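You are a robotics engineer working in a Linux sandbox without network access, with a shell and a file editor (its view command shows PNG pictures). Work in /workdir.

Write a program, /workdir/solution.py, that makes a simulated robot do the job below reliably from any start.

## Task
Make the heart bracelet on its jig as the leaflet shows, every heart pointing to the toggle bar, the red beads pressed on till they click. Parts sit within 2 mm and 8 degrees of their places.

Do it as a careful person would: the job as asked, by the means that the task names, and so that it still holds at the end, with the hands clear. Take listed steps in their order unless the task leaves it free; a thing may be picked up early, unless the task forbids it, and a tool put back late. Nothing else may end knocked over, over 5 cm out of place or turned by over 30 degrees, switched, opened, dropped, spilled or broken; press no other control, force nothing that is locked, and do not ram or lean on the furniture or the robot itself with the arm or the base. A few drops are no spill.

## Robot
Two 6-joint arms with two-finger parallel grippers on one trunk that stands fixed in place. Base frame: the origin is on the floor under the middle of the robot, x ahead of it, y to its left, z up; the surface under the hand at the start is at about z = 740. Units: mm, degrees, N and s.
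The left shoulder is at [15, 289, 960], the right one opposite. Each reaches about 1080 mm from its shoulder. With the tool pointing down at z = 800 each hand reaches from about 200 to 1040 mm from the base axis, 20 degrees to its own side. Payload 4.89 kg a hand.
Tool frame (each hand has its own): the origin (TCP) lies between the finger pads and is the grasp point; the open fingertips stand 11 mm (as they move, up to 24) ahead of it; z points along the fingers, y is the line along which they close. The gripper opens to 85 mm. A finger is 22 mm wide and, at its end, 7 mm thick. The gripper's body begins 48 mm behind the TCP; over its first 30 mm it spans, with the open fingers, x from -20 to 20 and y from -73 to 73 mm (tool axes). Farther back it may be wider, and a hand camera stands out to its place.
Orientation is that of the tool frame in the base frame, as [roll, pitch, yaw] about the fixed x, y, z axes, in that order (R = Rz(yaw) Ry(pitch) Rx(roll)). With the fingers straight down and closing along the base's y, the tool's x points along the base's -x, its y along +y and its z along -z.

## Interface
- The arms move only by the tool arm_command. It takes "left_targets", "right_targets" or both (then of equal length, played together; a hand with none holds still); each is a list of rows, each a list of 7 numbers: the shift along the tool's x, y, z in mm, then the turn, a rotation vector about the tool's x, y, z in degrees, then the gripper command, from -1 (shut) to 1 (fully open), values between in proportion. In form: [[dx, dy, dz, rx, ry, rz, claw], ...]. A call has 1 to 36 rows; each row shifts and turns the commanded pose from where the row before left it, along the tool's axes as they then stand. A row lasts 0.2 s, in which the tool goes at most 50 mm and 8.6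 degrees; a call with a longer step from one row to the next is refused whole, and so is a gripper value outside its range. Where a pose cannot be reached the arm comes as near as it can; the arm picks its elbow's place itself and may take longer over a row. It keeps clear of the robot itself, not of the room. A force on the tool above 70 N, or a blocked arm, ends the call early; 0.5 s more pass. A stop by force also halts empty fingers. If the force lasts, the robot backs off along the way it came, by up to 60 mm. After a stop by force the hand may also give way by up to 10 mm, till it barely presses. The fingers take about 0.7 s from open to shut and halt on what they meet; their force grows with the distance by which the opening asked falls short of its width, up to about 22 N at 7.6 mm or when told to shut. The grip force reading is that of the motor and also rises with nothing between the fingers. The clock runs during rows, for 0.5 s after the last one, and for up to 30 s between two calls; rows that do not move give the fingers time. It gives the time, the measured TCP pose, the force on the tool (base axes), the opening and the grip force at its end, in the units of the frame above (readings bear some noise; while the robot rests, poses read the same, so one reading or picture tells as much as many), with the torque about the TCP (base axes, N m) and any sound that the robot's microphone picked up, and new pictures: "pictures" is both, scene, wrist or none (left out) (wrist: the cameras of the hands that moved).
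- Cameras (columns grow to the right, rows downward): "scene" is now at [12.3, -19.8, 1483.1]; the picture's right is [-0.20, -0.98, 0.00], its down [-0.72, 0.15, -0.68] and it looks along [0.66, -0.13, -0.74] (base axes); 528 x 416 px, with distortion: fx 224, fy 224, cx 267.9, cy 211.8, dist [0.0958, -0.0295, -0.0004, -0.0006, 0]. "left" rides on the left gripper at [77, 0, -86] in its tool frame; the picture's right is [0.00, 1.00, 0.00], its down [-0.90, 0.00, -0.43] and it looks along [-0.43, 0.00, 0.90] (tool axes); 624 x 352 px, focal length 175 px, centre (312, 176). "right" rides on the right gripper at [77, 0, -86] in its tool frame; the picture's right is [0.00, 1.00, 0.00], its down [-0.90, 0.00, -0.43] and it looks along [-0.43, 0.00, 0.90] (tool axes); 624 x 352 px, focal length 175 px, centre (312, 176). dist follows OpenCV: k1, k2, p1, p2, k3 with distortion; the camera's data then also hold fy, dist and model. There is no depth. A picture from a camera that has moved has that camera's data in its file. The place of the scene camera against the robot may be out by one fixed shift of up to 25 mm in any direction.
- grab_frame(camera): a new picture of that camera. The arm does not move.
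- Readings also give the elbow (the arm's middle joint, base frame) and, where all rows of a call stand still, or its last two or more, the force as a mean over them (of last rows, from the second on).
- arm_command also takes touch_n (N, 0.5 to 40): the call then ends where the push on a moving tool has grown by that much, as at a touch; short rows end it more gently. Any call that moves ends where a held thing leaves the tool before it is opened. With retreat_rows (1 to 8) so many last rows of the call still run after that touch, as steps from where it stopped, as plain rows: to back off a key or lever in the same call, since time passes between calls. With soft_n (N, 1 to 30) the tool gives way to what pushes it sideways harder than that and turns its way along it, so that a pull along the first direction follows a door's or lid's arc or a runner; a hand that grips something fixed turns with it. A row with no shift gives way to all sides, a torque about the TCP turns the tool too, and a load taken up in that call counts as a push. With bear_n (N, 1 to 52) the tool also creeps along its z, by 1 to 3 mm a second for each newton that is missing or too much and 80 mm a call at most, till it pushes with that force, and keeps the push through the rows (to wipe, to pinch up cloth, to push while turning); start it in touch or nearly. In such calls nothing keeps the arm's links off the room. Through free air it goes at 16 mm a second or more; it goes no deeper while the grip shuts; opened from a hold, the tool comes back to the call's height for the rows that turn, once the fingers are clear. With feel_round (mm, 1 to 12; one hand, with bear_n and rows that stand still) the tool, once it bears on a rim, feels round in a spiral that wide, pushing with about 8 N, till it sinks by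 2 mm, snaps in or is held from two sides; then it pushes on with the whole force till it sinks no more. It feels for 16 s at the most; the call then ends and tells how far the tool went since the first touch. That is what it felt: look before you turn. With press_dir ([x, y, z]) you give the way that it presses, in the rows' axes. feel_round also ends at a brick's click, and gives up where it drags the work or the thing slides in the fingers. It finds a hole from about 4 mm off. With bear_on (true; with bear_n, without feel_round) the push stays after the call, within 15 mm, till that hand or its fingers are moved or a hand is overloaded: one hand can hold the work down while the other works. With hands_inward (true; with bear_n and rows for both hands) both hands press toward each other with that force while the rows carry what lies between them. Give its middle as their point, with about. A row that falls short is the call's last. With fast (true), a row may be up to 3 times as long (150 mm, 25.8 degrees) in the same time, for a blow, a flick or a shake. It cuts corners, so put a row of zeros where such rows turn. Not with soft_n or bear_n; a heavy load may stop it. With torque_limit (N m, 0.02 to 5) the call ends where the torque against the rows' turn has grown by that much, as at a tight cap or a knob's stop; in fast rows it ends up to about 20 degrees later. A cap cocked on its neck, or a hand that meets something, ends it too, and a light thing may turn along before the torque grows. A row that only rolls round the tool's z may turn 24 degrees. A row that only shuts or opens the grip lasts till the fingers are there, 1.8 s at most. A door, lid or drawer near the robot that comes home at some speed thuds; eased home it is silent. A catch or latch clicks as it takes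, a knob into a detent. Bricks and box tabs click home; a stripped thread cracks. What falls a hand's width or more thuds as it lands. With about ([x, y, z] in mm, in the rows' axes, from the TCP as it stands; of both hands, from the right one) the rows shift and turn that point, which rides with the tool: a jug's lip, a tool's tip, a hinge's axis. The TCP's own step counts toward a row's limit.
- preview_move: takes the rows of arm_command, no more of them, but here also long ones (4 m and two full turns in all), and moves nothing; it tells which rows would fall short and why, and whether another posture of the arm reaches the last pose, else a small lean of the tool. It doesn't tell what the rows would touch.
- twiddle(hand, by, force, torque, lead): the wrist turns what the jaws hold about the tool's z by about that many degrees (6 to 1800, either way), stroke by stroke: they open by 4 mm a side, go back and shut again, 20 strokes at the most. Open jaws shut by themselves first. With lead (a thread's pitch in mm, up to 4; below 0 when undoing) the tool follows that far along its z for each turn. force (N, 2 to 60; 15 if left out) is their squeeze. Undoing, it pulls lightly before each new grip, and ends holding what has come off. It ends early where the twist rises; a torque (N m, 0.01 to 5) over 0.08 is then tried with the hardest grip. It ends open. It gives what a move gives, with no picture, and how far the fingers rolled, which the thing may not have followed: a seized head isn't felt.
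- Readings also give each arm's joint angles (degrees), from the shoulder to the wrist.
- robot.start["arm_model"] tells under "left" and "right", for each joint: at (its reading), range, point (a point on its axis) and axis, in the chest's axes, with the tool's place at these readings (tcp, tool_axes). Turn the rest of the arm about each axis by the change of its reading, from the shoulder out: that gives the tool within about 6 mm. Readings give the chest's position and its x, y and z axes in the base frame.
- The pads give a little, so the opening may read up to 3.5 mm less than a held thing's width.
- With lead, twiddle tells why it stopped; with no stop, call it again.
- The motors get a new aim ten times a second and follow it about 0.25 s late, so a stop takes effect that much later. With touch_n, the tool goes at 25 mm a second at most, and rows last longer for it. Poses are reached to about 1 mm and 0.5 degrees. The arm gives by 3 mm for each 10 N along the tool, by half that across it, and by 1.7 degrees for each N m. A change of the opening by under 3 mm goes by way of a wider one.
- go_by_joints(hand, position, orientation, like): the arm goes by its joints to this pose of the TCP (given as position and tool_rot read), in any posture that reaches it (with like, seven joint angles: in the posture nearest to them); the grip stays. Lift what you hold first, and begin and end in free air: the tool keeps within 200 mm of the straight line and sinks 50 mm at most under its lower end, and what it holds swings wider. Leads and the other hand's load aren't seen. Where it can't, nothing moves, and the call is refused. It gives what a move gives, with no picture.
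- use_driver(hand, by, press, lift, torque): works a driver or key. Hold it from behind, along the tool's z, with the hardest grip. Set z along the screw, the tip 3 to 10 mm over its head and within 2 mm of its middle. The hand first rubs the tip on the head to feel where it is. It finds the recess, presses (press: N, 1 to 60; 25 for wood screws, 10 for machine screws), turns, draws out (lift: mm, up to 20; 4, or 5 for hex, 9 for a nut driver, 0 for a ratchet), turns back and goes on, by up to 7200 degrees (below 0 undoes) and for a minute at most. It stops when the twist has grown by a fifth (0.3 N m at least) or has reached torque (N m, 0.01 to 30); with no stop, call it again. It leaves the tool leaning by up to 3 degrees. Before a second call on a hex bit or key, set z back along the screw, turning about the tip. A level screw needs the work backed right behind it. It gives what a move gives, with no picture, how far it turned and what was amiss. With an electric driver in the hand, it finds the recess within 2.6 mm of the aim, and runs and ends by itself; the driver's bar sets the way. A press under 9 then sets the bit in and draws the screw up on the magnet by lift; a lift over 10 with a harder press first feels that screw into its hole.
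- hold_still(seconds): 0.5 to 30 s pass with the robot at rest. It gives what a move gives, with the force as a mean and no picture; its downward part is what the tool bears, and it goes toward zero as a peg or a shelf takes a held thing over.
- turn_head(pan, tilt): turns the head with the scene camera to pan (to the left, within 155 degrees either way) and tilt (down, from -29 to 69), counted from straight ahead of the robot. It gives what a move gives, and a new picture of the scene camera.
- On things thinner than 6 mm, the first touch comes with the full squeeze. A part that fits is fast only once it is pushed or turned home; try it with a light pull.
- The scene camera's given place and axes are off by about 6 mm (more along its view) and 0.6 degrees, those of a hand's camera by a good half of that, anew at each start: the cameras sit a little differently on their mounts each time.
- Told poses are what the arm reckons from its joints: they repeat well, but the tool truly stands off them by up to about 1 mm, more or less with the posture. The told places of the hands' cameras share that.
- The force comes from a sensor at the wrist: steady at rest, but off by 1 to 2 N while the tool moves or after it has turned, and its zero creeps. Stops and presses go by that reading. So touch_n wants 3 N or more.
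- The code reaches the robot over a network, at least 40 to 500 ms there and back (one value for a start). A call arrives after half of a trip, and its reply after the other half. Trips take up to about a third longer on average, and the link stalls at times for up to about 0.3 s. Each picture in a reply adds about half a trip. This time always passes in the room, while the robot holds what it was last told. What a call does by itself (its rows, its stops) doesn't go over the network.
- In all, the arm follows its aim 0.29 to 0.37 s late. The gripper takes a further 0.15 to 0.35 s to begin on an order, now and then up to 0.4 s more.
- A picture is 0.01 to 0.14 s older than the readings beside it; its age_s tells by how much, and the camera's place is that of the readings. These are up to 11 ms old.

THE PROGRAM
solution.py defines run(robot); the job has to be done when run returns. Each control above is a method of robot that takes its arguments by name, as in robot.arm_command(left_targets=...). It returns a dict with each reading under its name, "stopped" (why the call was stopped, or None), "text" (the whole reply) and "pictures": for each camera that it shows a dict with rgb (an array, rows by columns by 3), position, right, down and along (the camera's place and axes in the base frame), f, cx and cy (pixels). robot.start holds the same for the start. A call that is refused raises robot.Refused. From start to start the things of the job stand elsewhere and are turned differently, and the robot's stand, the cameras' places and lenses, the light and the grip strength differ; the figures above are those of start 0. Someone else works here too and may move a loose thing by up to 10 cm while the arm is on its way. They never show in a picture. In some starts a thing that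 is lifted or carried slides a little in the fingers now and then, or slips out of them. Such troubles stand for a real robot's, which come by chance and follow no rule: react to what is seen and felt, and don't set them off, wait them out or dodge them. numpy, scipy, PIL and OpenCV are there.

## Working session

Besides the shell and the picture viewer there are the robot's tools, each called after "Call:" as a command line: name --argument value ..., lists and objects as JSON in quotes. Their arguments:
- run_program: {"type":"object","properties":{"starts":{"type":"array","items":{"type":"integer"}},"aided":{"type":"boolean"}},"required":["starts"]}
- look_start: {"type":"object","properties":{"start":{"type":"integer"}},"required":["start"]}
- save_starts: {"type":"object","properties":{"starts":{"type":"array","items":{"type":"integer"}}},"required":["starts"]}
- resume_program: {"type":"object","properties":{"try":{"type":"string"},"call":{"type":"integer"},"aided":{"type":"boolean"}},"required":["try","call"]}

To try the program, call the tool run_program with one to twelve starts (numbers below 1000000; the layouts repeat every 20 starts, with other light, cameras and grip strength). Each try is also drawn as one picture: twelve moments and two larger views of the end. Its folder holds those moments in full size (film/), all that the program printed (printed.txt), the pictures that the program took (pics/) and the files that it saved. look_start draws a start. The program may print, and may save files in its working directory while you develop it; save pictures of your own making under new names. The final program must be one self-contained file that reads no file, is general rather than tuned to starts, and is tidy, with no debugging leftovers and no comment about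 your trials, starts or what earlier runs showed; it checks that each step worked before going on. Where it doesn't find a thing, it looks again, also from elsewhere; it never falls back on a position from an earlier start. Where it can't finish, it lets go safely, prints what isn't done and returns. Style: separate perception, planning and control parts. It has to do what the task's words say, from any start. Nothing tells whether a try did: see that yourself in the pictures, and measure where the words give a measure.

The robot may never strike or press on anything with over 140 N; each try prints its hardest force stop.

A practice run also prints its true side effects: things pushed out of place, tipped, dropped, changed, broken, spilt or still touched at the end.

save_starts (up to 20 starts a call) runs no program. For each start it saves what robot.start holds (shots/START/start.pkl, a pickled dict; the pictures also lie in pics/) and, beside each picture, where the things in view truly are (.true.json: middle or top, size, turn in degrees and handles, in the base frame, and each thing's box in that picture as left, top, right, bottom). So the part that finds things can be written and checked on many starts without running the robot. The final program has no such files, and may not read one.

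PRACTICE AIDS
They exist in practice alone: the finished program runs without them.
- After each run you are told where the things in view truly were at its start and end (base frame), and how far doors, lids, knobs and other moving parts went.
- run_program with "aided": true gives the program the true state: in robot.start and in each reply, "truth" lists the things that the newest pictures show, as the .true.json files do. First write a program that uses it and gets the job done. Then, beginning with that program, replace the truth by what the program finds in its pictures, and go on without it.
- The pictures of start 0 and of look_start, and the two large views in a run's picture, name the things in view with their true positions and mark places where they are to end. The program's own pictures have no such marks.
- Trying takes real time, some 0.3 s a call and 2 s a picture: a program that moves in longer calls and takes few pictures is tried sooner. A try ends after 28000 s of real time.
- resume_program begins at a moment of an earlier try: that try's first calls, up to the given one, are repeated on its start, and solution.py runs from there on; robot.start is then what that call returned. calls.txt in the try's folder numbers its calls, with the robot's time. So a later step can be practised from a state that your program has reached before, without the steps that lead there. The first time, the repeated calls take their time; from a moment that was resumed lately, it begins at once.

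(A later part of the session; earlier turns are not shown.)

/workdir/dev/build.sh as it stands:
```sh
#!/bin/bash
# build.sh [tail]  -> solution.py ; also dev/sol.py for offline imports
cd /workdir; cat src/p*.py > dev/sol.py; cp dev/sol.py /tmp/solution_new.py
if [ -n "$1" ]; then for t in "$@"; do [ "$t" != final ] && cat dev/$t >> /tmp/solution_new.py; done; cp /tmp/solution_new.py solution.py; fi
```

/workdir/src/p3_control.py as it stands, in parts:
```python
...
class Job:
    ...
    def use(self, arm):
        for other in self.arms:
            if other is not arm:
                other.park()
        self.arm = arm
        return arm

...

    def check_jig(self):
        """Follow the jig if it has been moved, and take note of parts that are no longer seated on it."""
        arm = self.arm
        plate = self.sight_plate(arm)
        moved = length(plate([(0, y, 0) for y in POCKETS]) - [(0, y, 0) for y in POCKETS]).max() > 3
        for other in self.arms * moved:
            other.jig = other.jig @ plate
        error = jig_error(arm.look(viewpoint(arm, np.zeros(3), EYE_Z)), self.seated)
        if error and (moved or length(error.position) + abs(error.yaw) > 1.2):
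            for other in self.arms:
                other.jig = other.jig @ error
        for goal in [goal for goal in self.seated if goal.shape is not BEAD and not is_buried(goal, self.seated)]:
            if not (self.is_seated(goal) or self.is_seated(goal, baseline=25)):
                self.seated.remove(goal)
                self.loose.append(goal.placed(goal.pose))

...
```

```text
   gold stud ('right', array([ -49.  , -340.  ,    9.19]), array([-0.,  0.]), np.float64(4.0), np.float64(3.7), np.False_) 0.0
   gold heart ('left', array([ 31.19, 285.  ,   4.19]), array([-0.,  0.]), np.float64(29.0), np.float64(2.2), np.False_) 0.0
   silver heart ('left', array([ 31.19, 165.  ,   4.19]), array([-0.,  0.]), np.float64(29.0), np.float64(2.2), np.False_) 0.0
   gold heart ('left', array([-48.81, 195.  ,   4.19]), array([-0.,  0.]), np.float64(29.0), np.float64(2.2), np.False_) 0.0
   copper heart ('left', array([ 31.19, 225.  ,   4.19]), array([-0.,  0.]), np.float64(29.0), np.float64(2.2), np.False_) 0.0
   copper heart ('left', array([-48.81, 255.  ,   4.19]), array([-0.,  0.]), np.float64(29.0), np.float64(2.2), np.False_) 0.0
   gold toggle ring ('left', array([-50.9 , 315.  ,   4.79]), array([-0.,  0.]), np.float64(18.0), np.float64(2.2), np.False_) 0.0
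   gold toggle bar ('left', array([-49.7 , 135.  ,   4.53]), array([-0.,  0.]), np.float64(24.0), np.float64(2.2), np.False_) 0.0
   red bead ('right', array([  28. , -160. ,    8.8]), array([-0.,  0.]), np.float64(12.0), np.float64(2.2), np.False_) 0.0
   red bead ('right', array([  28. , -196. ,    8.8]), array([-0.,  0.]), np.float64(12.0), np.float64(2.2), np.False_) 0.0
   red bead ('right', array([  28. , -232. ,    8.8]), array([-0.,  0.]), np.float64(12.0), np.float64(2.2), np.False_) 0.0
   red bead ('right', array([  28. , -268. ,    8.8]), array([-0.,  0.]), np.float64(12.0), np.float64(2.2), np.False_) 0.0
   red bead ('right', array([  28. , -304. ,    8.8]), array([-0.,  0.]), np.float64(12.0), np.float64(2.2), np.False_) 0.0
   red bead ('right', array([  28. , -340. ,    8.8]), array([-0.,  0.]), np.float64(12.0), np.float64(2.2), np.False_) 0.0
(640, -80) [6, 6]
   gold stud ('right', array([ -49.  , -160.  ,    9.19]), array([-0.,  0.]), np.float64(4.0), np.float64(3.7), np.False_) 0.0
   gold stud ('right', array([ -49.  , -196.  ,    9.19]), array([-0.,  0.]), np.float64(4.0), np.float64(3.7), np.False_) 0.0
   gold stud ('right', array([ -49.  , -232.  ,    9.19]), array([-0.,  0.]), np.float64(4.0), np.float64(3.7), np.False_) 0.0
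   gold stud ('right', array([ -49.  , -268.  ,    9.19]), array([-0.,  0.]), np.float64(4.0), np.float64(3.7), np.False_) 0.0
   gold stud ('right', array([ -49.  , -304.  ,    9.19]), array([-0.,  0.]), np.float64(4.0), np.float64(3.7), np.False_) 0.0
   gold stud ('right', array([ -49.  , -340.  ,    9.19]), array([-0.,  0.]), np.float64(4.0), np.float64(3.7), np.False_) 0.0
   gold heart ('left', array([ 31.19, 285.  ,   4.19]), array([-0.,  0.]), np.float64(29.0), np.float64(2.2), np.False_) 0.0
   silver heart ('left', array([ 31.19, 165.  ,   4.19]), array([-0.,  0.]), np.float64(29.0), np.float64(2.2), np.False_) 0.0
   gold heart ('left', array([-48.81, 195.  ,   4.19]), array([-0.,  0.]), np.float64(29.0), np.float64(2.2), np.False_) 0.0
   copper heart ('left', array([ 31.19, 225.  ,   4.19]), array([-0.,  0.]), np.float64(29.0), np.float64(2.2), np.False_) 0.0
   copper heart ('left', array([-48.81, 255.  ,   4.19]), array([-0.,  0.]), np.float64(29.0), np.float64(2.2), np.False_) 0.0
   gold toggle ring ('left', array([-50.9 , 315.  ,   4.79]), array([-0.,  0.]), np.float64(18.0), np.float64(2.2), np.False_) 0.0
   gold toggle bar ('left', array([-49.7 , 135.  ,   4.53]), array([-0.,  0.]), np.float64(24.0), np.float64(2.2), np.False_) 0.0
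   red bead ('right', array([  28. , -160. ,    8.8]), array([-0.,  0.]), np.float64(12.0), np.float64(2.2), np.False_) 0.0
   red bead ('right', array([  28. , -196. ,    8.8]), array([-0.,  0.]), np.float64(12.0), np.float64(2.2), np.False_) 0.0
   red bead ('right', array([  28. , -232. ,    8.8]), array([-0.,  0.]), np.float64(12.0), np.float64(2.2), np.False_) 0.0
   red bead ('right', array([  28. , -268. ,    8.8]), array([-0.,  0.]), np.float64(12.0), np.float64(2.2), np.False_) 0.0
   red bead ('right', array([  28. , -304. ,    8.8]), array([-0.,  0.]), np.float64(12.0), np.float64(2.2), np.False_) 0.0
   red bead ('right', array([  28. , -340. ,    8.8]), array([-0.,  0.]), np.float64(12.0), np.float64(2.2), np.False_) 0.0
```

```bash
cd /workdir; python - <<'E'
p='src/p3_control.py';s=open(p).read()
s=s.replace('''        for other in self.arms * moved:
            other.jig = other.jig @ plate
''','''        if moved:
            self.shift_jig(plate)
''').replace('''            for other in self.arms:
                other.jig = other.jig @ error
''','''            self.shift_jig(error)
''').replace('''    def check_jig(self):''','''    def shift_jig(self, change):
        for arm in self.arms:
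            arm.jig = arm.jig @ change

    def check_jig(self):''')
open(p,'w').write(s)
E
dev/build.sh tail_log.py
```

```text
(no output)
```

Call:
run_program --starts '[0,3]' --aided true

```text
start 0: the program ran to its end; ended at 554 s after 311 calls; force stops 0; side effects: none; picture: runs/012_start0/film.png
truly, at the start (base frame, mm): gold heart link middle [815.0, 155.0, 762.0], turned -180.0 degrees; copper heart link middle [815.0, 95.0, 762.0], turned -180.0 degrees; silver heart link middle [815.0, 35.0, 762.0], turned -180.0 degrees; copper heart link middle [735.0, 125.0, 762.0], turned -180.0 degrees; gold heart link middle [735.0, 65.0, 762.0], turned -180.0 degrees; toggle bar middle [737.0, 5.0, 762.0], turned -180.0 degrees; toggle ring middle [735.0, 185.0, 762.0], turned 180.0 degrees; bracelet jig middle [790.0, -130.0, 765.0], turned -90.0 degrees; work board middle [800.0, -130.0, 750.0], turned -90.0 degrees
truly, at the end (base frame, mm): gold heart link middle [815.0, 155.0, 762.0], turned 180.0 degrees; copper heart link middle [815.0, 95.0, 762.0], turned -180.0 degrees; silver heart link middle [815.0, 35.0, 762.0], turned -180.0 degrees; copper heart link middle [735.0, 125.0, 762.0], turned -180.0 degrees; gold heart link middle [735.0, 65.0, 762.0], turned -180.0 degrees; toggle ring middle [735.0, 185.0, 762.0], turned 180.0 degrees
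ed pose is now the measured one
t=539 c=303 r v128 find_plate (array([-0.17, -0.15,  0.  ]), np.float64(0.04))
t=540 c=304 r v129 jig_error (array([0.01, 0.04, 0.  ]), np.float64(0.08))
t=544 c=306 r v131 examine [gold stud 0.0,80.0,-1.0 yaw 0.0 tilt 0 s1.00] -> [gold stud -0.1,79.9,-1.0 yaw -2.7 tilt 0 s0.87] truth [ 0.1 79.8  3.9] yaw -90.0 tilt 0 cpu 0.0
t=546 c=308 r v133 examine [gold stud 0.0,48.0,-1.0 yaw 0.0 tilt 0 s1.00] -> [gold stud 0.2,48.1,-1.0 yaw -3.8 tilt 0 s0.86] truth [ 0.1 47.8  3.9] yaw -90.0 tilt 0 cpu 0.0
t=549 c=310 r v135 examine [gold stud 0.0,16.0,-1.0 yaw 0.0 tilt 0 s1.00] -> [gold stud 0.1,15.8,-1.0 yaw 4.8 tilt 0 s0.87] truth [ 0.1 15.8  3.8] yaw -120.0 tilt 0 cpu 0.0
Stopped: the gold stud could not be seated. Not on the jig: gold stud, gold stud, gold stud, gold heart, silver heart, gold heart, copper heart, copper heart, gold toggle ring, gold toggle bar, red bead, red bead, red bead, red bead, red bead, red bead.
................................................................................................................................................................................................................................................................................................................................................................................................................................................................................................................................................................................................................................................................................................................................................................................................................................................................................................................................................................................................................................................................................................................................................................................................................................................................................................................................................................................................................................................................................................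............................................................
t=554 c=311 r v135 END cpu 26 seated 3

start 3: the program ran to its end; ended at 583 s after 339 calls; force stops 0; side effects: none; picture: runs/012_start3/film.png
truly, at the start (base frame, mm): link stud middle [635.0, -140.0, 765.0], turned -90.0 degrees; link stud middle [635.0, -176.0, 765.0], turned -90.0 degrees; link stud middle [635.0, -248.0, 765.0], turned -90.0 degrees; gold heart link middle [715.0, 305.0, 762.0], turned -180.0 degrees; copper heart link middle [715.0, 245.0, 762.0], turned -180.0 degrees; silver heart link middle [715.0, 185.0, 762.0], turned -180.0 degrees; copper heart link middle [635.0, 275.0, 762.0], turned -180.0 degrees; gold heart link middle [635.0, 215.0, 762.0], turned -180.0 degrees; toggle bar middle [637.0, 155.0, 762.0], turned -180.0 degrees; toggle ring middle [635.0, 335.0, 762.0], turned 180.0 degrees; cap bead middle [715.0, -140.0, 766.0], turned -90.0 degrees; cap bead middle [715.0, -184.0, 766.0], turned -33.0 degrees; cap bead middle [715.0, -212.0, 766.0], turned -90.0 degrees; cap bead middle [715.0, -248.0, 766.0], turned -90.0 degrees; cap bead middle [715.0, -284.0, 766.0], turned -90.0 degrees; cap bead middle [715.0, -320.0, 766.0], turned -90.0 degrees
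truly, at the end (base frame, mm): link stud middle [690.0, 100.0, 783.0], turned -90.0 degrees; link stud middle [690.0, 68.0, 783.0], turned -90.0 degrees; link stud middle [690.0, 36.0, 783.0], turned -91.0 degrees; link stud middle [663.0, 2.0, 767.0], turned 105.0 degrees; link stud middle [690.0, 4.0, 784.0], turned -94.0 degrees; gold heart link middle [715.0, 305.0, 762.0], turned 180.0 degrees; copper heart link middle [715.0, 245.0, 762.0], turned -180.0 degrees; silver heart link middle [715.0, 185.0, 762.0], turned 180.0 degrees; copper heart link middle [635.0, 275.0, 762.0], turned 180.0 degrees; gold heart link middle [635.0, 215.0, 762.0], turned 180.0 degrees; toggle bar middle [637.0, 155.0, 762.0], turned -180.0 degrees; cap bead middle [715.0, -140.0, 766.0], turned -90.0 degrees; cap bead middle [715.0, -184.0, 766.0], turned -33.0 degrees; teal t-shirt middle [537.0, -770.0, 762.0], its own corners (two of the hem, then the upper outer ends) [[486.0, -793.0, 743.0], [541.0, -764.0, 742.0], [569.0, -832.0, 741.0], [493.0, -655.0, 741.0]], the middle of its top edge [582.0, -735.0, 742.0], 22% lying open
gold stud does not sit right
t=569 c=331 l v162 find_plate (array([-0.29,  0.19,  0.  ]), np.float64(-0.08))
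t=570 c=332 l v163 jig_error (array([ 0.18, -0.16,  0.  ]), np.float64(-0.02))
t=573 c=334 l v165 examine [gold stud 0.0,80.0,-1.0 yaw 0.0 tilt 0 s1.00] -> [gold stud 0.1,79.7,-1.0 yaw 3.1 tilt 0 s0.87] truth [-0.1 79.8  3.6] yaw -90.0 tilt 0 cpu 0.0
t=576 c=336 l v167 examine [gold stud 0.0,48.0,-1.0 yaw 0.0 tilt 0 s1.00] -> [gold stud 0.0,47.8,-1.0 yaw -0.3 tilt 0 s0.88] truth [-0.1 47.8  3.6] yaw -90.0 tilt 0 cpu 0.1
t=578 c=338 l v169 examine [gold stud 0.0,16.0,-1.0 yaw 0.0 tilt 0 s1.00] -> [gold stud 0.1,15.8,-1.0 yaw -2.5 tilt 0 s0.87] truth [-0.  15.8  3.6] yaw -91.0 tilt 0 cpu 0.0
Stopped: the gold stud could not be seated. Not on the jig: gold stud, gold stud, gold stud, gold heart, silver heart, gold heart, copper heart, copper heart, gold toggle ring, gold toggle bar, red bead, red bead, red bead, red bead, red bead, red bead.
............................................................................................................................................................................................................................................................................................................................................................................................................................................................................................................................................................................................................................................................................................................................................................................................................................................................................................................................................................................................................................................................................................................................................................................................................................................................................................................................................................................................................................................................................................................................................................
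t=583 c=339 l v169 END cpu 29 seated 3
```

```bash
cd /workdir; cut -c1-260 runs/012_start0/printed.txt | head -75
```

```text
t=5 c=2 l v0 find_plate (array([-22.74, -12.07,   0.  ]), np.float64(0.31))
t=34 c=16 l v6   lower to 13.7 left 10.30 stop=True xy [ 3.49 65.65 24.  ] F [-0.3, -0.1, 0.6] click False
t=36 c=17 l v6 register [ 789.74 -130.11  779.3 ] -0.20 0.01 cpu 1.3
t=38 c=18 l v7 spot [-15. 235.] cpu 1.7 [cop eart -56,255,-17 0.89] [gol eart -56,195,-17 0.88] [sil eart 24,165,-17 0.88] [gol eart 24,284,-17 0.82] [cop eart 24,225,-17 0.79] [sil ring -56,314,-17 0.90] [gol  bar -54,135,-17 0.90]
Setting up the right arm again: the arm fell short
t=50 c=21 r v8 find_plate (array([-1.84, -1.84,  0.  ]), np.float64(0.29))
t=79 c=35 r v14   lower to 13.7 left 9.91 stop=True xy [  1.71 -61.75  23.61] F [-0.4, -0.4, 1.2] click False
t=81 c=36 r v14 register [ 789.93 -129.76  779.21] 0.03 0.08 cpu 1.4
t=83 c=37 r v15 spot [ -15. -235.] cpu 0.7 [red bead 24,-161,-13 0.91] [red bead 24,-268,-13 0.90] [red bead 24,-304,-13 0.89] [red bead 24,-196,-13 0.89] [red bead 24,-339,-13 0.88] [red bead 24,-232,-13 0.88] [gol stud -55,-268,-17 0.93] [gol stud -55,-232,-
t=87 c=39 r v17 examine [gold stud -55.1,-161.1,-17.0 yaw -0.6 tilt 0 s0.89] -> [gold stud -55.4,-160.4,-19.0 yaw -2.0 tilt 0 s0.88] truth [ -55.  -160.2  -14.4] yaw -90.0 tilt 0 cpu 0.0
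t=87 c=39 r v17 plan_direct right [ -49.38 -160.39    9.19] [-0.  0.] w4.0 o13.0 bite 3.7 floor False cpu 0.0
t=92 c=42 r v17   lower to 9.2 left -0.23 stop=False xy [ -49.21 -160.22    8.96] F [0.0, -0.2, -0.2] click False
t=94 c=44 r v18   held drift 0.43 d=[-0.35 -0.26] dyaw -7.2 s0.87 at [ -55.4 -160.2  -19. ] o=4.1 truth [ -55.  -160.2  -14.4] yaw -90.0 tilt 1
t=100 c=47 r v19   held drift 0.37 d=[ 0.37 -0.  ] dyaw 3.5 s0.90 at [-102.    80.1   16.9] o=4.1 truth [-100.9   79.8   21.9] yaw -90.0 tilt 1
t=108 c=53 r v20   held drift 0.25 d=[ 0.19 -0.16] dyaw -3.3 s0.86 at [ 0.2 80.2  5.4] o=4.1 truth [ 1.1 79.8  9.9] yaw -90.0 tilt 1
t=109 c=54 r v20   lower to 25.1 left 4.86 stop=True xy [-0.02 80.16  1.85] F [-0.2, 0.4, 0.4] click False
t=116 c=58 r v22 examine [gold stud 0.0,80.0,-1.0 yaw 0.0 tilt 0 s1.00] -> [gold stud -0.5,80.1,-1.0 yaw -2.4 tilt 0 s0.88] truth [ 0.1 79.8  3.9] yaw -90.0 tilt 0 cpu 0.0
t=119 c=60 r v24 examine [gold stud -55.1,-196.4,-17.0 yaw 0.6 tilt 0 s0.90] -> [gold stud -55.1,-196.1,-19.0 yaw 0.5 tilt 0 s0.89] truth [ -55.  -196.2  -14.5] yaw -90.0 tilt 0 cpu 0.0
t=119 c=60 r v24 plan_direct right [ -49.13 -196.07    9.19] [-0.  0.] w4.0 o13.0 bite 3.7 floor False cpu 0.0
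t=128 c=67 r v24   lower to 9.2 left 0.12 stop=False xy [ -49.13 -196.62    9.31] F [-0.2, -0.3, 0.1] click False
t=131 c=69 r v25   held drift 0.60 d=[-0.52 -0.29] dyaw -10.4 s0.87 at [ -55.1 -196.5  -19. ] o=4.1 truth [ -55.  -196.2  -14.5] yaw -90.0 tilt 1
t=138 c=72 r v26   held drift 0.37 d=[ 0.36 -0.08] dyaw -0.7 s0.89 at [-101.4   47.7   16.3] o=4.1 truth [-100.9   47.8   20.9] yaw -90.0 tilt 1
t=146 c=79 r v27   held drift 0.29 d=[ 0.25 -0.16] dyaw -3.2 s0.88 at [-0.  48.1  5. ] o=4.1 truth [ 0.1 47.8  8.9] yaw -90.0 tilt 1
t=148 c=80 r v27   lower to 25.3 left 4.06 stop=True xy [-0.24 48.13  1.05] F [0.2, -0.4, -0.2] click False
t=154 c=84 r v29 examine [gold stud 0.0,48.0,-1.0 yaw 0.0 tilt 0 s1.00] -> [gold stud 0.0,48.1,-1.0 yaw -2.8 tilt 0 s0.88] truth [ 0.1 47.8  3.9] yaw -90.0 tilt 0 cpu 0.0
t=157 c=86 r v31 examine [gold stud -55.1,-232.2,-17.0 yaw 0.4 tilt 0 s0.92] -> [gold stud -55.2,-232.3,-19.0 yaw -0.5 tilt 0 s0.89] truth [ -55.  -232.2  -14.5] yaw -90.0 tilt 0 cpu 0.0
t=157 c=86 r v31 plan_direct right [ -49.22 -232.25    9.19] [-0.  0.] w4.0 o13.0 bite 3.7 floor False cpu 0.0
t=163 c=90 r v31   lower to 9.2 left -0.03 stop=False xy [ -49.65 -232.12    9.16] F [0.1, -0.3, 0.1] click False
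t=166 c=92 r v32   held drift 0.83 d=[-0.76 -0.34] dyaw -6.1 s0.90 at [ -55.2 -232.1  -19. ] o=4.1 truth [ -55.  -232.2  -14.5] yaw -90.0 tilt 0
t=172 c=95 r v33   held drift 0.30 d=[0.29 0.07] dyaw 0.6 s0.89 at [-101.4   16.3   16.5] o=4.1 truth [-99.9  16.8  20.8] yaw -119.0 tilt 0
t=183 c=104 r v34   held drift 0.23 d=[0.23 0.01] dyaw -1.0 s0.84 at [-0.2 15.9  4.7] o=4.1 truth [ 1.1 15.8  8.8] yaw -119.0 tilt 0
t=184 c=105 r v34   lower to 25.2 left 4.64 stop=True xy [-0.26 16.08  1.66] F [-0.4, 0.2, 0.4] click False
t=190 c=109 r v36 examine [gold stud 0.0,16.0,-1.0 yaw 0.0 tilt 0 s1.00] -> [gold stud 0.1,15.8,-1.0 yaw 1.2 tilt 0 s0.90] truth [ 0.1 15.8  3.8] yaw -120.0 tilt 0 cpu 0.0
t=194 c=111 r v38 examine [gold stud -55.1,-338.9,-17.0 yaw 3.6 tilt 0 s0.91] -> [gold stud -55.2,-340.0,-19.0 yaw 2.0 tilt 0 s0.87] truth [ -55.1 -340.2  -14.7] yaw -90.0 tilt 0 cpu 0.0
t=194 c=111 r v38 plan_direct right [ -49.24 -339.98    9.19] [-0.  0.] w4.0 o13.0 bite 3.7 floor False cpu 0.0
t=204 c=119 r v38   lower to 9.2 left 0.21 stop=False xy [ -49.4  -339.93    9.4 ] F [0.3, 0.0, 0.7] click False
t=207 c=121 r v39   held drift 1.04 d=[-0.96 -0.41] dyaw -15.4 s0.84 at [ -55.2 -339.9  -19. ] o=4.1 truth [ -55.1 -340.2  -14.7] yaw -90.0 tilt 1
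t=214 c=124 r v40   held drift 0.73 d=[0.72 0.13] dyaw 2.5 s0.90 at [-100.7  -15.7   16.3] o=4.1 truth [-99.9 -15.2  20.8] yaw -90.0 tilt 1
t=227 c=135 r v41   held drift 0.40 d=[0.37 0.16] dyaw 3.8 s0.86 at [  0.2 -16.    4.9] o=4.1 truth [  1.1 -15.2   8.8] yaw -90.0 tilt 0
t=229 c=136 r v41   lower to 25.5 left 4.79 stop=True xy [  0.36 -15.99   1.77] F [0.4, 0.1, 0.4] click False
t=234 c=140 r v43 examine [gold stud 0.0,-16.0,-1.0 yaw 0.0 tilt 0 s1.00] -> [gold stud 0.8,-14.5,3.8 yaw 5.6 tilt 0 s0.51] truth [  0.1 -16.2   4.8] yaw -92.0 tilt 17 cpu 0.1
Trying again: the gold stud does not sit right
t=236 c=141 r v44 find_plate (array([-0.21, -1.06,  0.  ]), np.float64(0.09))
t=238 c=142 r v45 jig_error (array([0.28, 0.02, 0.  ]), np.float64(0.03))
t=241 c=144 r v47 examine [gold stud 0.0,80.0,-1.0 yaw 0.0 tilt 0 s1.00] -> [gold stud -0.2,80.1,-1.0 yaw 2.1 tilt 0 s0.89] truth [ 0.1 79.8  3.9] yaw -90.0 tilt 0 cpu 0.0
t=245 c=146 r v49 examine [gold stud 0.0,48.0,-1.0 yaw 0.0 tilt 0 s1.00] -> [gold stud -0.1,48.2,-1.0 yaw -2.0 tilt 0 s0.88] truth [ 0.1 47.8  3.9] yaw -90.0 tilt 0 cpu 0.0
t=248 c=148 r v51 examine [gold stud 0.0,16.0,-1.0 yaw 0.0 tilt 0 s1.00] -> [gold stud 0.1,16.0,-1.0 yaw -0.7 tilt 0 s0.89] truth [ 0.1 15.8  3.8] yaw -120.0 tilt 0 cpu 0.1
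t=249 c=149 r v52 spot [  0. -16.] cpu 0.8 [gol  bar -55,143,-29 0.88] [red bead 24,-159,-13 0.89]
t=251 c=150 r v53 spot [-15.   0.] cpu 0.8 [gol  bar -53,134,-17 0.90] [gol stud 1,-16,1 0.82]
t=255 c=152 r v55 examine [gold stud 1.2,-16.1,1.0 yaw 3.9 tilt 0 s0.82] -> [gold stud 1.8,-18.5,-5.8 yaw 16.6 tilt 44 s0.55] truth [  0.1 -16.2   4.8] yaw -92.0 tilt 17 cpu 0.1
t=256 c=153 r v56 spot [ -15. -125.] cpu 0.6 [red bead 25,-160,-13 0.91] [red bead 25,-196,-13 0.90] [red bead 25,-231,-13 0.89] [red bead 25,-267,-13 0.89] [gol stud -55,-267,-17 0.90] [gol stud 1,-16,1 0.82]
t=261 c=155 r v58 examine [gold stud 0.9,-16.0,1.0 yaw -4.3 tilt 0 s0.82] -> [gold stud 1.4,-17.1,-4.3 yaw 0.9 tilt 0 s0.52] truth [  0.1 -16.2   4.8] yaw -92.0 tilt 17 cpu 0.1
t=263 c=156 r v59 spot [-80.   0.] cpu 0.8 [gol  bar -53,134,-17 0.90]
t=266 c=157 r v60 spot [85.  0.] cpu 0.8 [gol stud 1,-16,1 0.88]
t=270 c=159 r v62 examine [gold stud 0.6,-15.7,1.0 yaw 2.4 tilt 0 s0.88] -> [gold stud 1.7,-17.2,-5.3 yaw 6.1 tilt 12 s0.55] truth [  0.1 -16.2   4.8] yaw -92.0 tilt 17 cpu 0.1
t=272 c=160 r v63 spot [-15. 125.] cpu 1.0 [sil eart 25,165,-17 0.89] [gol eart -55,195,-17 0.88] [cop eart -55,255,-17 0.87] [cop eart 25,224,-17 0.87] [sil  bar -53,135,-17 0.87]
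t=275 c=161 r v64 spot [ -80. -125.] cpu 0.9 [gol stud -56,-266,-17 0.91]
t=278 c=162 r v65 spot [  85. -125.] cpu 0.9 [red bead 24,-232,-13 0.88] [red bead 24,-268,-13 0.88] [red bead 24,-160,-13 0.87] [red bead 25,-196,-13 0.87] [gol stud 0,-17,1 0.79]
t=282 c=164 r v67 examine [gold stud 0.4,-16.6,1.0 yaw 4.0 tilt 0 s0.79] -> [gold stud 2.0,-18.0,-6.1 yaw 10.6 tilt 42 s0.54] truth [  0.1 -16.2   4.8] yaw -92.0 tilt 17 cpu 0.1
t=284 c=165 r v68 spot [-80. 125.] cpu 0.9 [gol eart -55,194,-17 0.86] [cop eart -55,254,-17 0.86] [gol  bar -53,135,-17 0.89]
t=286 c=166 r v69 spot [ 85. 125.] cpu 0.9 [cop eart 25,224,-17 0.88] [sil eart 25,165,-17 0.87]
t=290 c=167 r v70 spot [ -15. -250.] cpu 0.3 [red bead 24,-161,-13 0.92] [red bead 24,-268,-13 0.91] [red bead 24,-197,-13 0.90] [red bead 24,-340,-13 0.89] [red bead 24,-232,-13 0.89] [red bead 24,-304,-13 0.87] [gol stud -55,-303,-17 0.92] [gol stud -55,-268
t=292 c=168 r v71 spot [ -80. -250.] cpu 0.4 [gol stud -56,-303,-17 0.91] [gol stud -56,-268,-17 0.90]
t=294 c=169 r v72 spot [  85. -250.] cpu 0.4 [red bead 25,-196,-13 0.88] [red bead 25,-161,-13 0.88] [red bead 25,-304,-13 0.88] [red bead 25,-268,-13 0.87] [red bead 25,-232,-13 0.87] [red bead 25,-339,-13 0.87]
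t=302 c=171 l v73 spot [-15. 250.] cpu 0.5 [cop eart -56,255,-17 0.88] [sil eart 24,165,-17 0.87] [sil eart -56,195,-17 0.86] [gol eart 24,285,-17 0.82] [cop eart 24,225,-17 0.81] [gol  bar -54,135,-17 0.90] [gol ring -56,315,-17 0.89]
t=304 c=172 l v74 spot [-80. 250.] cpu 0.5 [gol eart -56,195,-17 0.84] [cop eart -56,255,-17 0.83] [gol  bar -54,135,-17 0.90] [gol ring -56,314,-17 0.88] [red bead -47,247,-25 0.57]
t=306 c=173 l v75 spot [ 85. 250.] cpu 0.5 [cop eart 24,225,-17 0.89] [gol eart 24,285,-17 0.88] [sil eart 24,165,-17 0.86]
t=315 c=175 r v76 spot [ -15. -330.] cpu 0.4 [red bead 24,-269,-13 0.91] [red bead 24,-233,-13 0.90] [red bead 24,-341,-13 0.90] [red bead 24,-305,-13 0.89] [red bead 24,-198,-13 0.87] [gol stud -55,-305,-17 0.90] [gol stud -55,-269,-17 0.89]
t=317 c=176 r v77 spot [ -80. -330.] cpu 0.3 [gol stud -56,-305,-17 0.89] [gol stud -56,-269,-17 0.88]
t=319 c=177 r v78 spot [  85. -330.] cpu 0.4 [red bead 25,-304,-13 0.88] [red bead 25,-233,-13 0.87] [red bead 25,-268,-13 0.87] [red bead 25,-197,-13 0.85] [red bead 25,-340,-13 0.85]
t=327 c=179 l v79 spot [-15. 330.] cpu 0.5 [sil eart -56,255,-17 0.87] [gol eart 24,285,-17 0.83] [cop eart 24,226,-17 0.82] [gol ring -56,315,-17 0.88]
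t=329 c=180 l v80 spot [-80. 330.] cpu 0.5 [cop eart -56,255,-17 0.83] [gol eart -56,196,-17 0.77] [gol ring -56,315,-17 0.85]
t=331 c=181 l v81 spot [ 85. 330.] cpu 0.5 [sil eart 24,225,-17 0.87] [gol eart 24,285,-17 0.87]
t=340 c=184 r v83 examine [gold stud -56.1,-269.0,-17.0 yaw -3.0 tilt 0 s0.88] -> [gold stud -55.3,-268.3,-19.0 yaw -6.3 tilt 0 s0.88] truth [ -55.1 -268.2  -14.6] yaw -90.0 tilt 0 cpu 0.0
t=340 c=184 r v83 plan_direct right [ -49.27 -268.29    9.19] [-0.  0.] w4.0 o13.0 bite 3.7 floor False cpu 0.0
```

```bash
cd /workdir; cut -c1-260 runs/012_start3/printed.txt | head -120 | grep -v 'find_plate\|jig_error'
```

```text
t=34 c=16 l v6   lower to 13.7 left 10.40 stop=True xy [ 3.39 66.62 24.1 ] F [0.1, 0.2, 1.3] click False
t=36 c=17 l v6 register [690.02  20.2  779.4 ] -0.05 0.00 cpu 1.4
t=38 c=18 l v7 spot [-15. 235.] cpu 1.8 [sil eart 25,165,-17 0.87] [cop eart -55,255,-17 0.86] [cop eart 25,225,-17 0.85] [gol eart 25,285,-17 0.85] [gol eart -55,195,-17 0.84] [gol  bar -53,135,-17 0.89] [gol ring -55,315,-17 0.87]
t=77 c=34 r v14   lower to 13.7 left 9.60 stop=True xy [ -0.81 -65.22  23.3 ] F [0.2, -0.5, 0.8] click False
t=78 c=35 r v14 register [689.6   20.47 779.  ] -0.04 0.00 cpu 1.4
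t=80 c=36 r v15 spot [ -15. -235.] cpu 0.8 [red bead 25,-204,-13 0.92] [red bead 25,-304,-13 0.92] [red bead 25,-339,-13 0.92] [red bead 25,-160,-13 0.91] [red bead 25,-232,-13 0.91] [red bead 25,-268,-13 0.91] [gol stud -55,-268,-17 0.90] [gol stud -54,-303,-
t=84 c=38 r v17 examine [gold stud -54.4,-161.2,-17.0 yaw 1.9 tilt 0 s0.85] -> [gold stud -55.0,-160.2,-19.0 yaw 1.3 tilt 0 s0.84] truth [ -54.5 -160.5  -14. ] yaw -90.0 tilt 0 cpu 0.1
t=84 c=38 r v17 plan_direct right [ -48.99 -160.23    9.19] [-0.  0.] w4.0 o13.0 bite 3.7 floor False cpu 0.0
t=91 c=43 r v17   lower to 9.2 left 0.12 stop=False xy [ -49.19 -160.5     9.31] F [-0.1, 0.3, 0.5] click False
t=93 c=45 r v18   held drift 0.65 d=[-0.06  0.65] dyaw 2.4 s0.71 at [ -55.  -160.5  -19. ] o=4.1 truth [ -54.5 -160.5  -14. ] yaw -90.0 tilt 1
t=100 c=48 r v19   held drift 0.32 d=[ 0.09 -0.3 ] dyaw -3.9 s0.89 at [-102.    79.4   16.1] o=4.1 truth [-100.7   78.5   21. ] yaw -90.0 tilt 1
t=106 c=53 r v20   held drift 0.14 d=[-0.04 -0.14] dyaw 1.2 s0.71 at [-0.1 80.1  4.5] o=4.1 truth [ 0.3 79.5 10. ] yaw -90.0 tilt 1
t=107 c=54 r v20   lower to 25.3 left 1.99 stop=True xy [-0.37 80.28 -1.01] F [0.3, 0.4, 0.5] click False
t=113 c=58 r v22 examine [gold stud 0.0,80.0,-1.0 yaw 0.0 tilt 0 s1.00] -> [gold stud -0.4,79.7,-1.0 yaw 0.7 tilt 0 s0.84] truth [ 0.3 79.5  4. ] yaw -90.0 tilt 0 cpu 0.1
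t=117 c=60 r v24 examine [gold stud -54.3,-196.8,-17.0 yaw -1.1 tilt 0 s0.87] -> [gold stud -55.0,-196.1,-19.0 yaw -2.7 tilt 0 s0.83] truth [ -54.5 -196.5  -14. ] yaw -90.0 tilt 0 cpu 0.1
t=117 c=60 r v24 plan_direct right [ -48.99 -196.06    9.19] [-0.  0.] w4.0 o13.0 bite 3.7 floor False cpu 0.0
t=122 c=63 r v24   lower to 9.2 left 0.22 stop=False xy [ -49.06 -195.9     9.42] F [0.2, 0.0, -0.2] click False
t=125 c=65 r v25   held drift 0.30 d=[0.02 0.3 ] dyaw 0.1 s0.68 at [ -55.  -195.9  -19. ] o=4.1 truth [ -54.5 -196.5  -14. ] yaw -90.0 tilt 1
t=131 c=68 r v26   held drift 0.27 d=[ 0.02 -0.27] dyaw -6.9 s0.84 at [-100.5   47.9   16.7] o=4.1 truth [-99.6  47.5  22. ] yaw -90.0 tilt 1
t=135 c=71 r v27   held drift 0.05 d=[-0.05 -0.  ] dyaw -2.6 s0.77 at [-0.1 47.8  5.5] o=4.1 truth [ 0.4 46.5 11. ] yaw -90.0 tilt 1
t=137 c=72 r v27   lower to 25.4 left 1.69 stop=True xy [-0.04 48.04 -1.32] F [-0.4, -0.3, 0.4] click False
t=142 c=76 r v29 examine [gold stud 0.0,48.0,-1.0 yaw 0.0 tilt 0 s1.00] -> [gold stud -0.0,47.9,-1.0 yaw -4.0 tilt 0 s0.84] truth [ 0.4 47.5  4. ] yaw -90.0 tilt 0 cpu 0.1
t=146 c=78 r v31 examine [gold stud -54.7,-232.2,-17.0 yaw 1.3 tilt 0 s0.89] -> [gold stud -54.8,-231.9,-19.0 yaw 4.5 tilt 0 s0.85] truth [ -54.4 -232.5  -14. ] yaw -90.0 tilt 0 cpu 0.0
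t=146 c=78 r v31 plan_direct right [ -48.83 -231.94    9.19] [-0.  0.] w4.0 o13.0 bite 3.7 floor False cpu 0.0
t=152 c=82 r v31   lower to 9.2 left -0.47 stop=False xy [ -48.64 -231.4     8.72] F [0.0, -0.2, 0.5] click False
t=155 c=84 r v32   held drift 0.34 d=[-0.24  0.24] dyaw 11.0 s0.73 at [ -54.8 -231.5  -19. ] o=4.1 truth [ -54.4 -232.5  -14. ] yaw -90.0 tilt 1
t=161 c=87 r v33   held drift 0.25 d=[ 0.2  -0.15] dyaw -4.0 s0.87 at [-101.3   15.8   17.5] o=4.1 truth [-100.6   15.5   22. ] yaw -90.0 tilt 1
t=166 c=91 r v34   held drift 0.00 d=[-0.  0.] dyaw -2.0 s0.74 at [ 0.2 16.1  5. ] o=4.1 truth [ 1.4 15.5 10. ] yaw -90.0 tilt 0
t=168 c=92 r v34   lower to 24.7 left 3.78 stop=True xy [-0.25 16.08  0.78] F [-1.0, 0.5, 0.6] click False
t=174 c=96 r v36 examine [gold stud 0.0,16.0,-1.0 yaw 0.0 tilt 0 s1.00] -> [gold stud 0.3,16.1,-1.0 yaw 0.7 tilt 0 s0.85] truth [ 0.4 15.5  4. ] yaw -91.0 tilt 0 cpu 0.0
t=177 c=98 r v38 examine [gold stud -54.6,-267.9,-17.0 yaw -0.6 tilt 0 s0.90] -> [gold stud -54.9,-267.9,-19.0 yaw -2.7 tilt 0 s0.83] truth [ -54.4 -268.5  -14. ] yaw -90.0 tilt 0 cpu 0.1
t=177 c=98 r v38 plan_direct right [ -48.95 -267.91    9.19] [-0.  0.] w4.0 o13.0 bite 3.7 floor False cpu 0.0
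t=182 c=101 r v38   lower to 9.2 left 0.23 stop=False xy [ -49.11 -267.7     9.42] F [0.3, 0.1, -0.1] click False
t=185 c=103 r v39   held drift 1.90 d=[-1.54  1.11] dyaw 7.4 s0.76 at [ -54.9 -267.6  -19. ] o=4.1 truth [ -54.4 -268.5  -14. ] yaw -90.0 tilt 1
t=191 c=106 r v40   held drift 0.79 d=[ 0.74 -0.28] dyaw -10.0 s0.78 at [-102.1  -15.7   16.8] o=4.1 truth [-99.6 -17.5  22. ] yaw -90.0 tilt 1
t=196 c=110 r v41   held drift 0.54 d=[ 0.21 -0.5 ] dyaw -2.8 s0.74 at [  0.  -15.9   5.6] o=4.1 truth [  2.4 -17.5  11. ] yaw -90.0 tilt 1
t=198 c=111 r v41   lower to 25.4 left 4.48 stop=True xy [  0.23 -15.8    1.48] F [-0.2, -0.2, 0.3] click False
t=204 c=115 r v43 examine [gold stud 0.0,-16.0,-1.0 yaw 0.0 tilt 0 s1.00] -> [gold stud 1.2,-17.4,4.5 yaw -7.1 tilt 149 s0.54] truth [  0.4 -16.5   5. ] yaw -93.0 tilt 21 cpu 0.1
Trying again: the gold stud does not sit right
t=209 c=119 r v47 examine [gold stud 0.0,80.0,-1.0 yaw 0.0 tilt 0 s1.00] -> [gold stud -0.0,79.7,-1.0 yaw -5.5 tilt 0 s0.83] truth [ 0.3 79.5  4. ] yaw -90.0 tilt 0 cpu 0.1
t=212 c=121 r v49 examine [gold stud 0.0,48.0,-1.0 yaw 0.0 tilt 0 s1.00] -> [gold stud -0.1,47.7,-1.0 yaw 1.6 tilt 0 s0.85] truth [ 0.4 47.5  4. ] yaw -90.0 tilt 0 cpu 0.1
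t=215 c=123 r v51 examine [gold stud 0.0,16.0,-1.0 yaw 0.0 tilt 0 s1.00] -> [gold stud 0.2,15.9,-1.0 yaw -4.3 tilt 0 s0.86] truth [ 0.4 15.5  4. ] yaw -91.0 tilt 0 cpu 0.0
t=216 c=124 r v52 spot [  0. -16.] cpu 0.8 [gol  bar -55,143,-29 0.83] [red bead 25,-159,-13 0.91]
t=218 c=125 r v53 spot [-15.   0.] cpu 0.9 [gol  bar -53,134,-17 0.86]
t=221 c=126 r v54 spot [ -15. -125.] cpu 0.6 [red bead 25,-160,-13 0.92] [red bead 25,-204,-13 0.92] [red bead 25,-231,-13 0.92] [red bead 24,-267,-13 0.92] [gol stud 1,-16,1 0.72]
t=225 c=128 r v56 examine [gold stud 1.2,-16.4,1.0 yaw 4.2 tilt 0 s0.72] -> [gold stud 0.8,-17.3,4.0 yaw -86.1 tilt 146 s0.55] truth [  0.4 -16.5   5. ] yaw -93.0 tilt 21 cpu 0.1
t=228 c=129 r v57 spot [-80.   0.] cpu 0.8 [gol  bar -50,142,-29 0.87]
t=230 c=130 r v58 spot [85.  0.] cpu 0.8 [gol stud 1,-16,1 0.74]
t=234 c=132 r v60 examine [gold stud 1.3,-15.8,1.0 yaw 3.6 tilt 0 s0.74] -> [gold stud 1.0,-17.3,3.8 yaw -86.5 tilt 143 s0.54] truth [  0.4 -16.5   5. ] yaw -93.0 tilt 21 cpu 0.1
t=236 c=133 r v61 spot [-15. 125.] cpu 0.9 [cop eart 25,225,-17 0.86] [gol eart -55,195,-17 0.82] [cop eart -55,254,-17 0.81] [sil eart 25,165,-17 0.79] [sil  bar -53,135,-17 0.89]
t=239 c=134 r v62 spot [ -80. -125.] cpu 0.8 
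t=241 c=135 r v63 spot [  85. -125.] cpu 0.9 [red bead 25,-231,-13 0.90] [red bead 25,-203,-13 0.90] [red bead 25,-267,-13 0.90] [red bead 25,-160,-13 0.89] [gol stud 1,-16,1 0.75]
t=245 c=137 r v65 examine [gold stud 0.6,-16.1,1.0 yaw 3.1 tilt 0 s0.75] -> [gold stud 1.2,-17.2,4.3 yaw -84.9 tilt 144 s0.54] truth [  0.4 -16.5   5. ] yaw -93.0 tilt 21 cpu 0.1
t=247 c=138 r v66 spot [-80. 125.] cpu 0.9 [gol eart -55,195,-17 0.85] [cop eart -55,254,-17 0.81] [gol  bar -53,135,-17 0.87]
t=257 c=140 l v67 spot [ 85. 125.] cpu 1.0 [cop eart 25,225,-17 0.88] [sil eart 25,165,-17 0.88]
t=266 c=142 r v68 spot [ -15. -250.] cpu 0.4 [red bead 25,-304,-13 0.92] [red bead 25,-160,-13 0.92] [red bead 25,-339,-13 0.91] [red bead 25,-204,-13 0.91] [red bead 25,-268,-13 0.91] [red bead 25,-232,-13 0.90] [gol stud -55,-303,-17 0.91] [gol stud -54,-339
t=267 c=143 r v69 spot [ -80. -250.] cpu 0.4 [gol stud -56,-303,-17 0.89] [gol stud -55,-339,-17 0.88]
t=270 c=144 r v70 spot [  85. -250.] cpu 0.5 [red bead 25,-304,-13 0.90] [red bead 25,-339,-13 0.90] [red bead 25,-268,-13 0.89] [red bead 25,-232,-13 0.89] [red bead 25,-204,-13 0.89] [red bead 25,-160,-13 0.89]
t=277 c=146 l v71 spot [-15. 250.] cpu 0.5 [sil eart 24,165,-17 0.87] [cop eart -55,255,-17 0.86] [cop eart 24,225,-17 0.86] [gol eart -55,195,-17 0.85] [gol eart 25,285,-17 0.83] [gol  bar -53,135,-17 0.90] [gol ring -56,315,-17 0.86]
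t=279 c=147 l v72 spot [-80. 250.] cpu 0.6 [cop eart -55,255,-17 0.85] [gol eart -55,195,-17 0.83] [gol  bar -53,135,-17 0.89] [gol ring -56,315,-17 0.87]
t=281 c=148 l v73 spot [ 85. 250.] cpu 0.5 [cop eart 24,225,-17 0.89] [gol eart 24,285,-17 0.89] [sil eart 24,165,-17 0.87]
t=289 c=150 r v74 spot [ -15. -330.] cpu 0.4 [red bead 25,-340,-13 0.92] [red bead 25,-304,-13 0.91] [red bead 25,-268,-13 0.91] [red bead 25,-232,-13 0.90] [red bead 24,-204,-13 0.89] [gol stud -55,-340,-17 0.90] [gol stud -54,-304,-17 0.88]
t=290 c=151 r v75 spot [ -80. -330.] cpu 0.4 [gol stud -55,-340,-17 0.90] [gol stud -56,-304,-17 0.90]
t=292 c=152 r v76 spot [  85. -330.] cpu 0.4 [gol ring 173,-195,-38 0.60] [red bead 25,-304,-13 0.89] [red bead 25,-340,-13 0.89] [red bead 25,-268,-13 0.88] [red bead 25,-204,-13 0.87] [red bead 25,-232,-13 0.87]
t=299 c=154 l v77 spot [-15. 330.] cpu 0.5 [cop eart 25,225,-17 0.87] [cop eart -55,255,-17 0.86] [gol eart 25,285,-17 0.84] [gol ring -55,315,-17 0.86]
t=301 c=155 l v78 spot [-80. 330.] cpu 0.4 [cop eart -55,255,-17 0.86] [gol eart -55,196,-17 0.80] [gol ring -55,315,-17 0.85]
t=304 c=156 l v79 spot [ 85. 330.] cpu 0.5 [cop eart 25,225,-17 0.89] [gol eart 25,285,-17 0.87] [gol  bar 178,196,-38 0.59]
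t=312 c=159 r v81 examine [gold stud -55.6,-304.5,-17.0 yaw 1.1 tilt 0 s0.90] -> [gold stud -54.5,-304.0,-19.0 yaw 4.8 tilt 0 s0.85] truth [ -54.4 -304.5  -14. ] yaw -90.0 tilt 0 cpu 0.0
t=312 c=159 r v81 plan_direct right [ -48.53 -304.02    9.19] [-0.  0.] w4.0 o13.0 bite 3.7 floor False cpu 0.0
t=317 c=162 r v81   lower to 9.2 left 0.63 stop=False xy [ -48.19 -303.5     9.83] F [0.2, 0.1, -0.1] click False
t=320 c=164 r v82   held drift 1.17 d=[-1.17 -0.06] dyaw 7.4 s0.75 at [ -54.5 -303.5  -19. ] o=4.1 truth [ -54.4 -304.5  -14. ] yaw -90.0 tilt 1
t=326 c=167 r v83   held drift 0.08 d=[0.07 0.03] dyaw -2.1 s0.75 at [-102.5  -15.6   16.5] o=4.1 truth [-100.6  -16.5   22. ] yaw -90.0 tilt 0
t=332 c=172 r v84   held drift 0.71 d=[-0.07  0.7 ] dyaw 12.3 s0.59 at [  0.2 -16.1   5.1] o=4.1 truth [  1.4 -16.5  11. ] yaw -92.0 tilt 19
t=334 c=173 r v84   lower to 25.9 left 2.28 stop=True xy [  0.2  -15.92  -0.72] F [0.1, 0.5, 0.6] click False
t=340 c=177 r v86 examine [gold stud 0.0,-16.0,-1.0 yaw 0.0 tilt 0 s1.00] -> [gold stud -0.6,-15.7,1.0 yaw 0.8 tilt 0 s0.77] truth [  0.4 -16.5   5. ] yaw -91.0 tilt 16 cpu 0.1
Trying again: the gold stud does not sit right
t=346 c=181 r v90 examine [gold stud 0.0,80.0,-1.0 yaw 0.0 tilt 0 s1.00] -> [gold stud -0.0,80.1,-1.0 yaw 0.6 tilt 0 s0.83] truth [ 0.3 79.5  4. ] yaw -90.0 tilt 0 cpu 0.1
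t=349 c=183 r v92 examine [gold stud 0.0,48.0,-1.0 yaw 0.0 tilt 0 s1.00] -> [gold stud 0.0,48.1,-1.0 yaw -0.5 tilt 0 s0.86] truth [ 0.4 47.5  4. ] yaw -90.0 tilt 0 cpu 0.0
t=351 c=185 r v94 examine [gold stud 0.0,16.0,-1.0 yaw 0.0 tilt 0 s1.00] -> [gold stud 0.2,15.9,-1.0 yaw 2.0 tilt 0 s0.87] truth [ 0.4 15.5  4. ] yaw -91.0 tilt 0 cpu 0.0
t=354 c=187 r v96 examine [gold stud -0.6,-15.7,1.0 yaw 0.8 tilt 0 s0.77] -> [gold stud -0.2,-15.6,1.0 yaw 2.6 tilt 0 s0.78] truth [  0.4 -16.5   5. ] yaw -91.0 tilt 16 cpu 0.1
t=354 c=187 r v96 plan_direct left [  5.77 -15.64  29.19] [-0.  0.] w4.0 o13.0 bite 3.7 floor False cpu 0.0
t=370 c=194 l v96   lower to 29.2 left -0.19 stop=False xy [  5.8  -15.59  29.  ] F [-0.2, 0.1, -0.1] click False
t=372 c=196 l v97   held drift 0.65 d=[ 0.63 -0.15] dyaw 0.2 s0.77 at [ -0.2 -15.6   1. ] o=4.1 truth [ -0.  -16.2   4.6] yaw -92.0 tilt 17
t=377 c=199 l v98   held drift 0.34 d=[-0.23  0.25] dyaw 2.2 s0.78 at [-100.8  -15.5   18.2] o=4.1 truth [-101.   -15.3   21.6] yaw -92.0 tilt 17
t=382 c=203 l v99   held drift 0.11 d=[0.1  0.05] dyaw 1.2 s0.81 at [  0.  -16.2   5.5] o=4.1 truth [ -0.  -16.2   9.6] yaw -92.0 tilt 17
t=384 c=204 l v99   lower to 25.0 left 3.88 stop=True xy [  0.21 -16.34   0.9 ] F [0.5, 0.0, 0.5] click False
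t=390 c=208 l v101 examine [gold stud 0.0,-16.0,-1.0 yaw 0.0 tilt 0 s1.00] -> [gold stud -0.8,-16.1,1.0 yaw 2.6 tilt 0 s0.80] truth [ -0.  -16.2   4.6] yaw -92.0 tilt 17 cpu 0.1
Trying again: the gold stud does not sit right
t=396 c=212 l v105 examine [gold stud 0.0,80.0,-1.0 yaw 0.0 tilt 0 s1.00] -> [gold stud -0.3,79.5,-1.0 yaw -4.3 tilt 0 s0.88] truth [-0.1 79.8  3.6] yaw -90.0 tilt 0 cpu 0.0
t=399 c=214 l v107 examine [gold stud 0.0,48.0,-1.0 yaw 0.0 tilt 0 s1.00] -> [gold stud 0.1,47.7,-1.0 yaw -2.9 tilt 0 s0.89] truth [-0.1 47.8  3.6] yaw -90.0 tilt 0 cpu 0.1
t=402 c=216 l v109 examine [gold stud 0.0,16.0,-1.0 yaw 0.0 tilt 0 s1.00] -> [gold stud 0.0,15.9,-1.0 yaw 2.4 tilt 0 s0.87] truth [-0.  15.8  3.6] yaw -91.0 tilt 0 cpu 0.1
t=404 c=218 l v111 examine [gold stud -0.8,-16.1,1.0 yaw 2.6 tilt 0 s0.80] -> [gold stud -0.3,-16.3,1.0 yaw 3.2 tilt 0 s0.79] truth [ -0.  -16.2   4.6] yaw -92.0 tilt 17 cpu 0.1
t=404 c=218 l v111 plan_direct left [  5.66 -16.33  29.19] [-0.  0.] w4.0 o13.0 bite 3.7 floor False cpu 0.0
t=409 c=221 l v111   lower to 29.2 left 0.91 stop=False xy [  5.   -15.99  30.1 ] F [0.5, 0.1, -0.4] click False
t=412 c=223 l v112   held drift 0.43 d=[0.29 0.31] dyaw -1.6 s0.71 at [ -0.3 -16.    1. ] o=4.1 truth [ -0.  -16.2   4.6] yaw -92.0 tilt 18
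t=416 c=226 l v113   held drift 0.27 d=[-0.24 -0.12] dyaw 0.6 s0.76 at [-100.5  -16.1   16.8] o=4.1 truth [-100.   -16.3   20.6] yaw -92.0 tilt 18
t=421 c=230 l v114   held drift 0.55 d=[ 0.47 -0.29] dyaw 0.3 s0.77 at [ -0.  -15.9   5.1] o=4.1 truth [ -0.  -16.2   8.6] yaw -92.0 tilt 18
t=423 c=231 l v114   lower to 24.9 left 4.20 stop=True xy [ -0.1  -15.58   1.19] F [0.2, -0.2, 0.7] click False
t=429 c=235 l v116 examine [gold stud 0.0,-16.0,-1.0 yaw 0.0 tilt 0 s1.00] -> [gold stud -0.8,-16.2,1.0 yaw 0.7 tilt 0 s0.79] truth [ -0.  -16.2   4.6] yaw -92.0 tilt 17 cpu 0.1
Trying again: the gold stud does not sit right
t=435 c=239 l v120 examine [gold stud 0.0,80.0,-1.0 yaw 0.0 tilt 0 s1.00] -> [gold stud -0.2,79.7,-1.0 yaw -3.5 tilt 0 s0.89] truth [-0.1 79.8  3.6] yaw -90.0 tilt 0 cpu 0.1
t=438 c=241 l v122 examine [gold stud 0.0,48.0,-1.0 yaw 0.0 tilt 0 s1.00] -> [gold stud -0.1,47.7,-1.0 yaw 4.3 tilt 0 s0.88] truth [-0.1 47.8  3.6] yaw -90.0 tilt 0 cpu 0.0
t=440 c=243 l v124 examine [gold stud 0.0,16.0,-1.0 yaw 0.0 tilt 0 s1.00] -> [gold stud 0.1,15.8,-1.0 yaw -2.4 tilt 0 s0.87] truth [-0.  15.8  3.6] yaw -91.0 tilt 0 cpu 0.1
t=444 c=245 l v126 examine [gold stud -0.8,-16.2,1.0 yaw 0.7 tilt 0 s0.79] -> [gold stud -0.7,-16.3,1.0 yaw 3.5 tilt 0 s0.81] truth [ -0.  -16.2   4.6] yaw -92.0 tilt 17 cpu 0.1
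t=444 c=245 l v126 plan_direct left [  5.26 -16.29  29.19] [-0.  0.] w4.0 o13.0 bite 3.7 floor False cpu 0.0
t=450 c=248 l v126   lower to 29.2 left -0.19 stop=False xy [  5.2  -16.49  29.  ] F [0.0, 0.2, 0.2] click False
t=452 c=250 l v127   held drift 0.62 d=[0.51 0.35] dyaw -2.1 s0.74 at [ -0.7 -16.4   1. ] o=4.1 truth [ -0.  -16.2   4.6] yaw -92.0 tilt 19
t=457 c=253 l v128   held drift 0.23 d=[-0.2 -0.1] dyaw 1.0 s0.73 at [-99.6 -16.9  16.8] o=4.1 truth [-99.  -17.3  20.6] yaw -92.0 tilt 19
t=469 c=263 l v129   held drift 0.19 d=[-0.02 -0.19] dyaw 1.9 s0.78 at [  0.1 -16.1   5.1] o=4.1 truth [ -0.  -16.2   8.6] yaw -93.0 tilt 19
t=470 c=264 l v129   lower to 25.1 left 4.09 stop=True xy [ -0.03 -15.94   1.1 ] F [-0.2, -0.3, 0.6] click False
```

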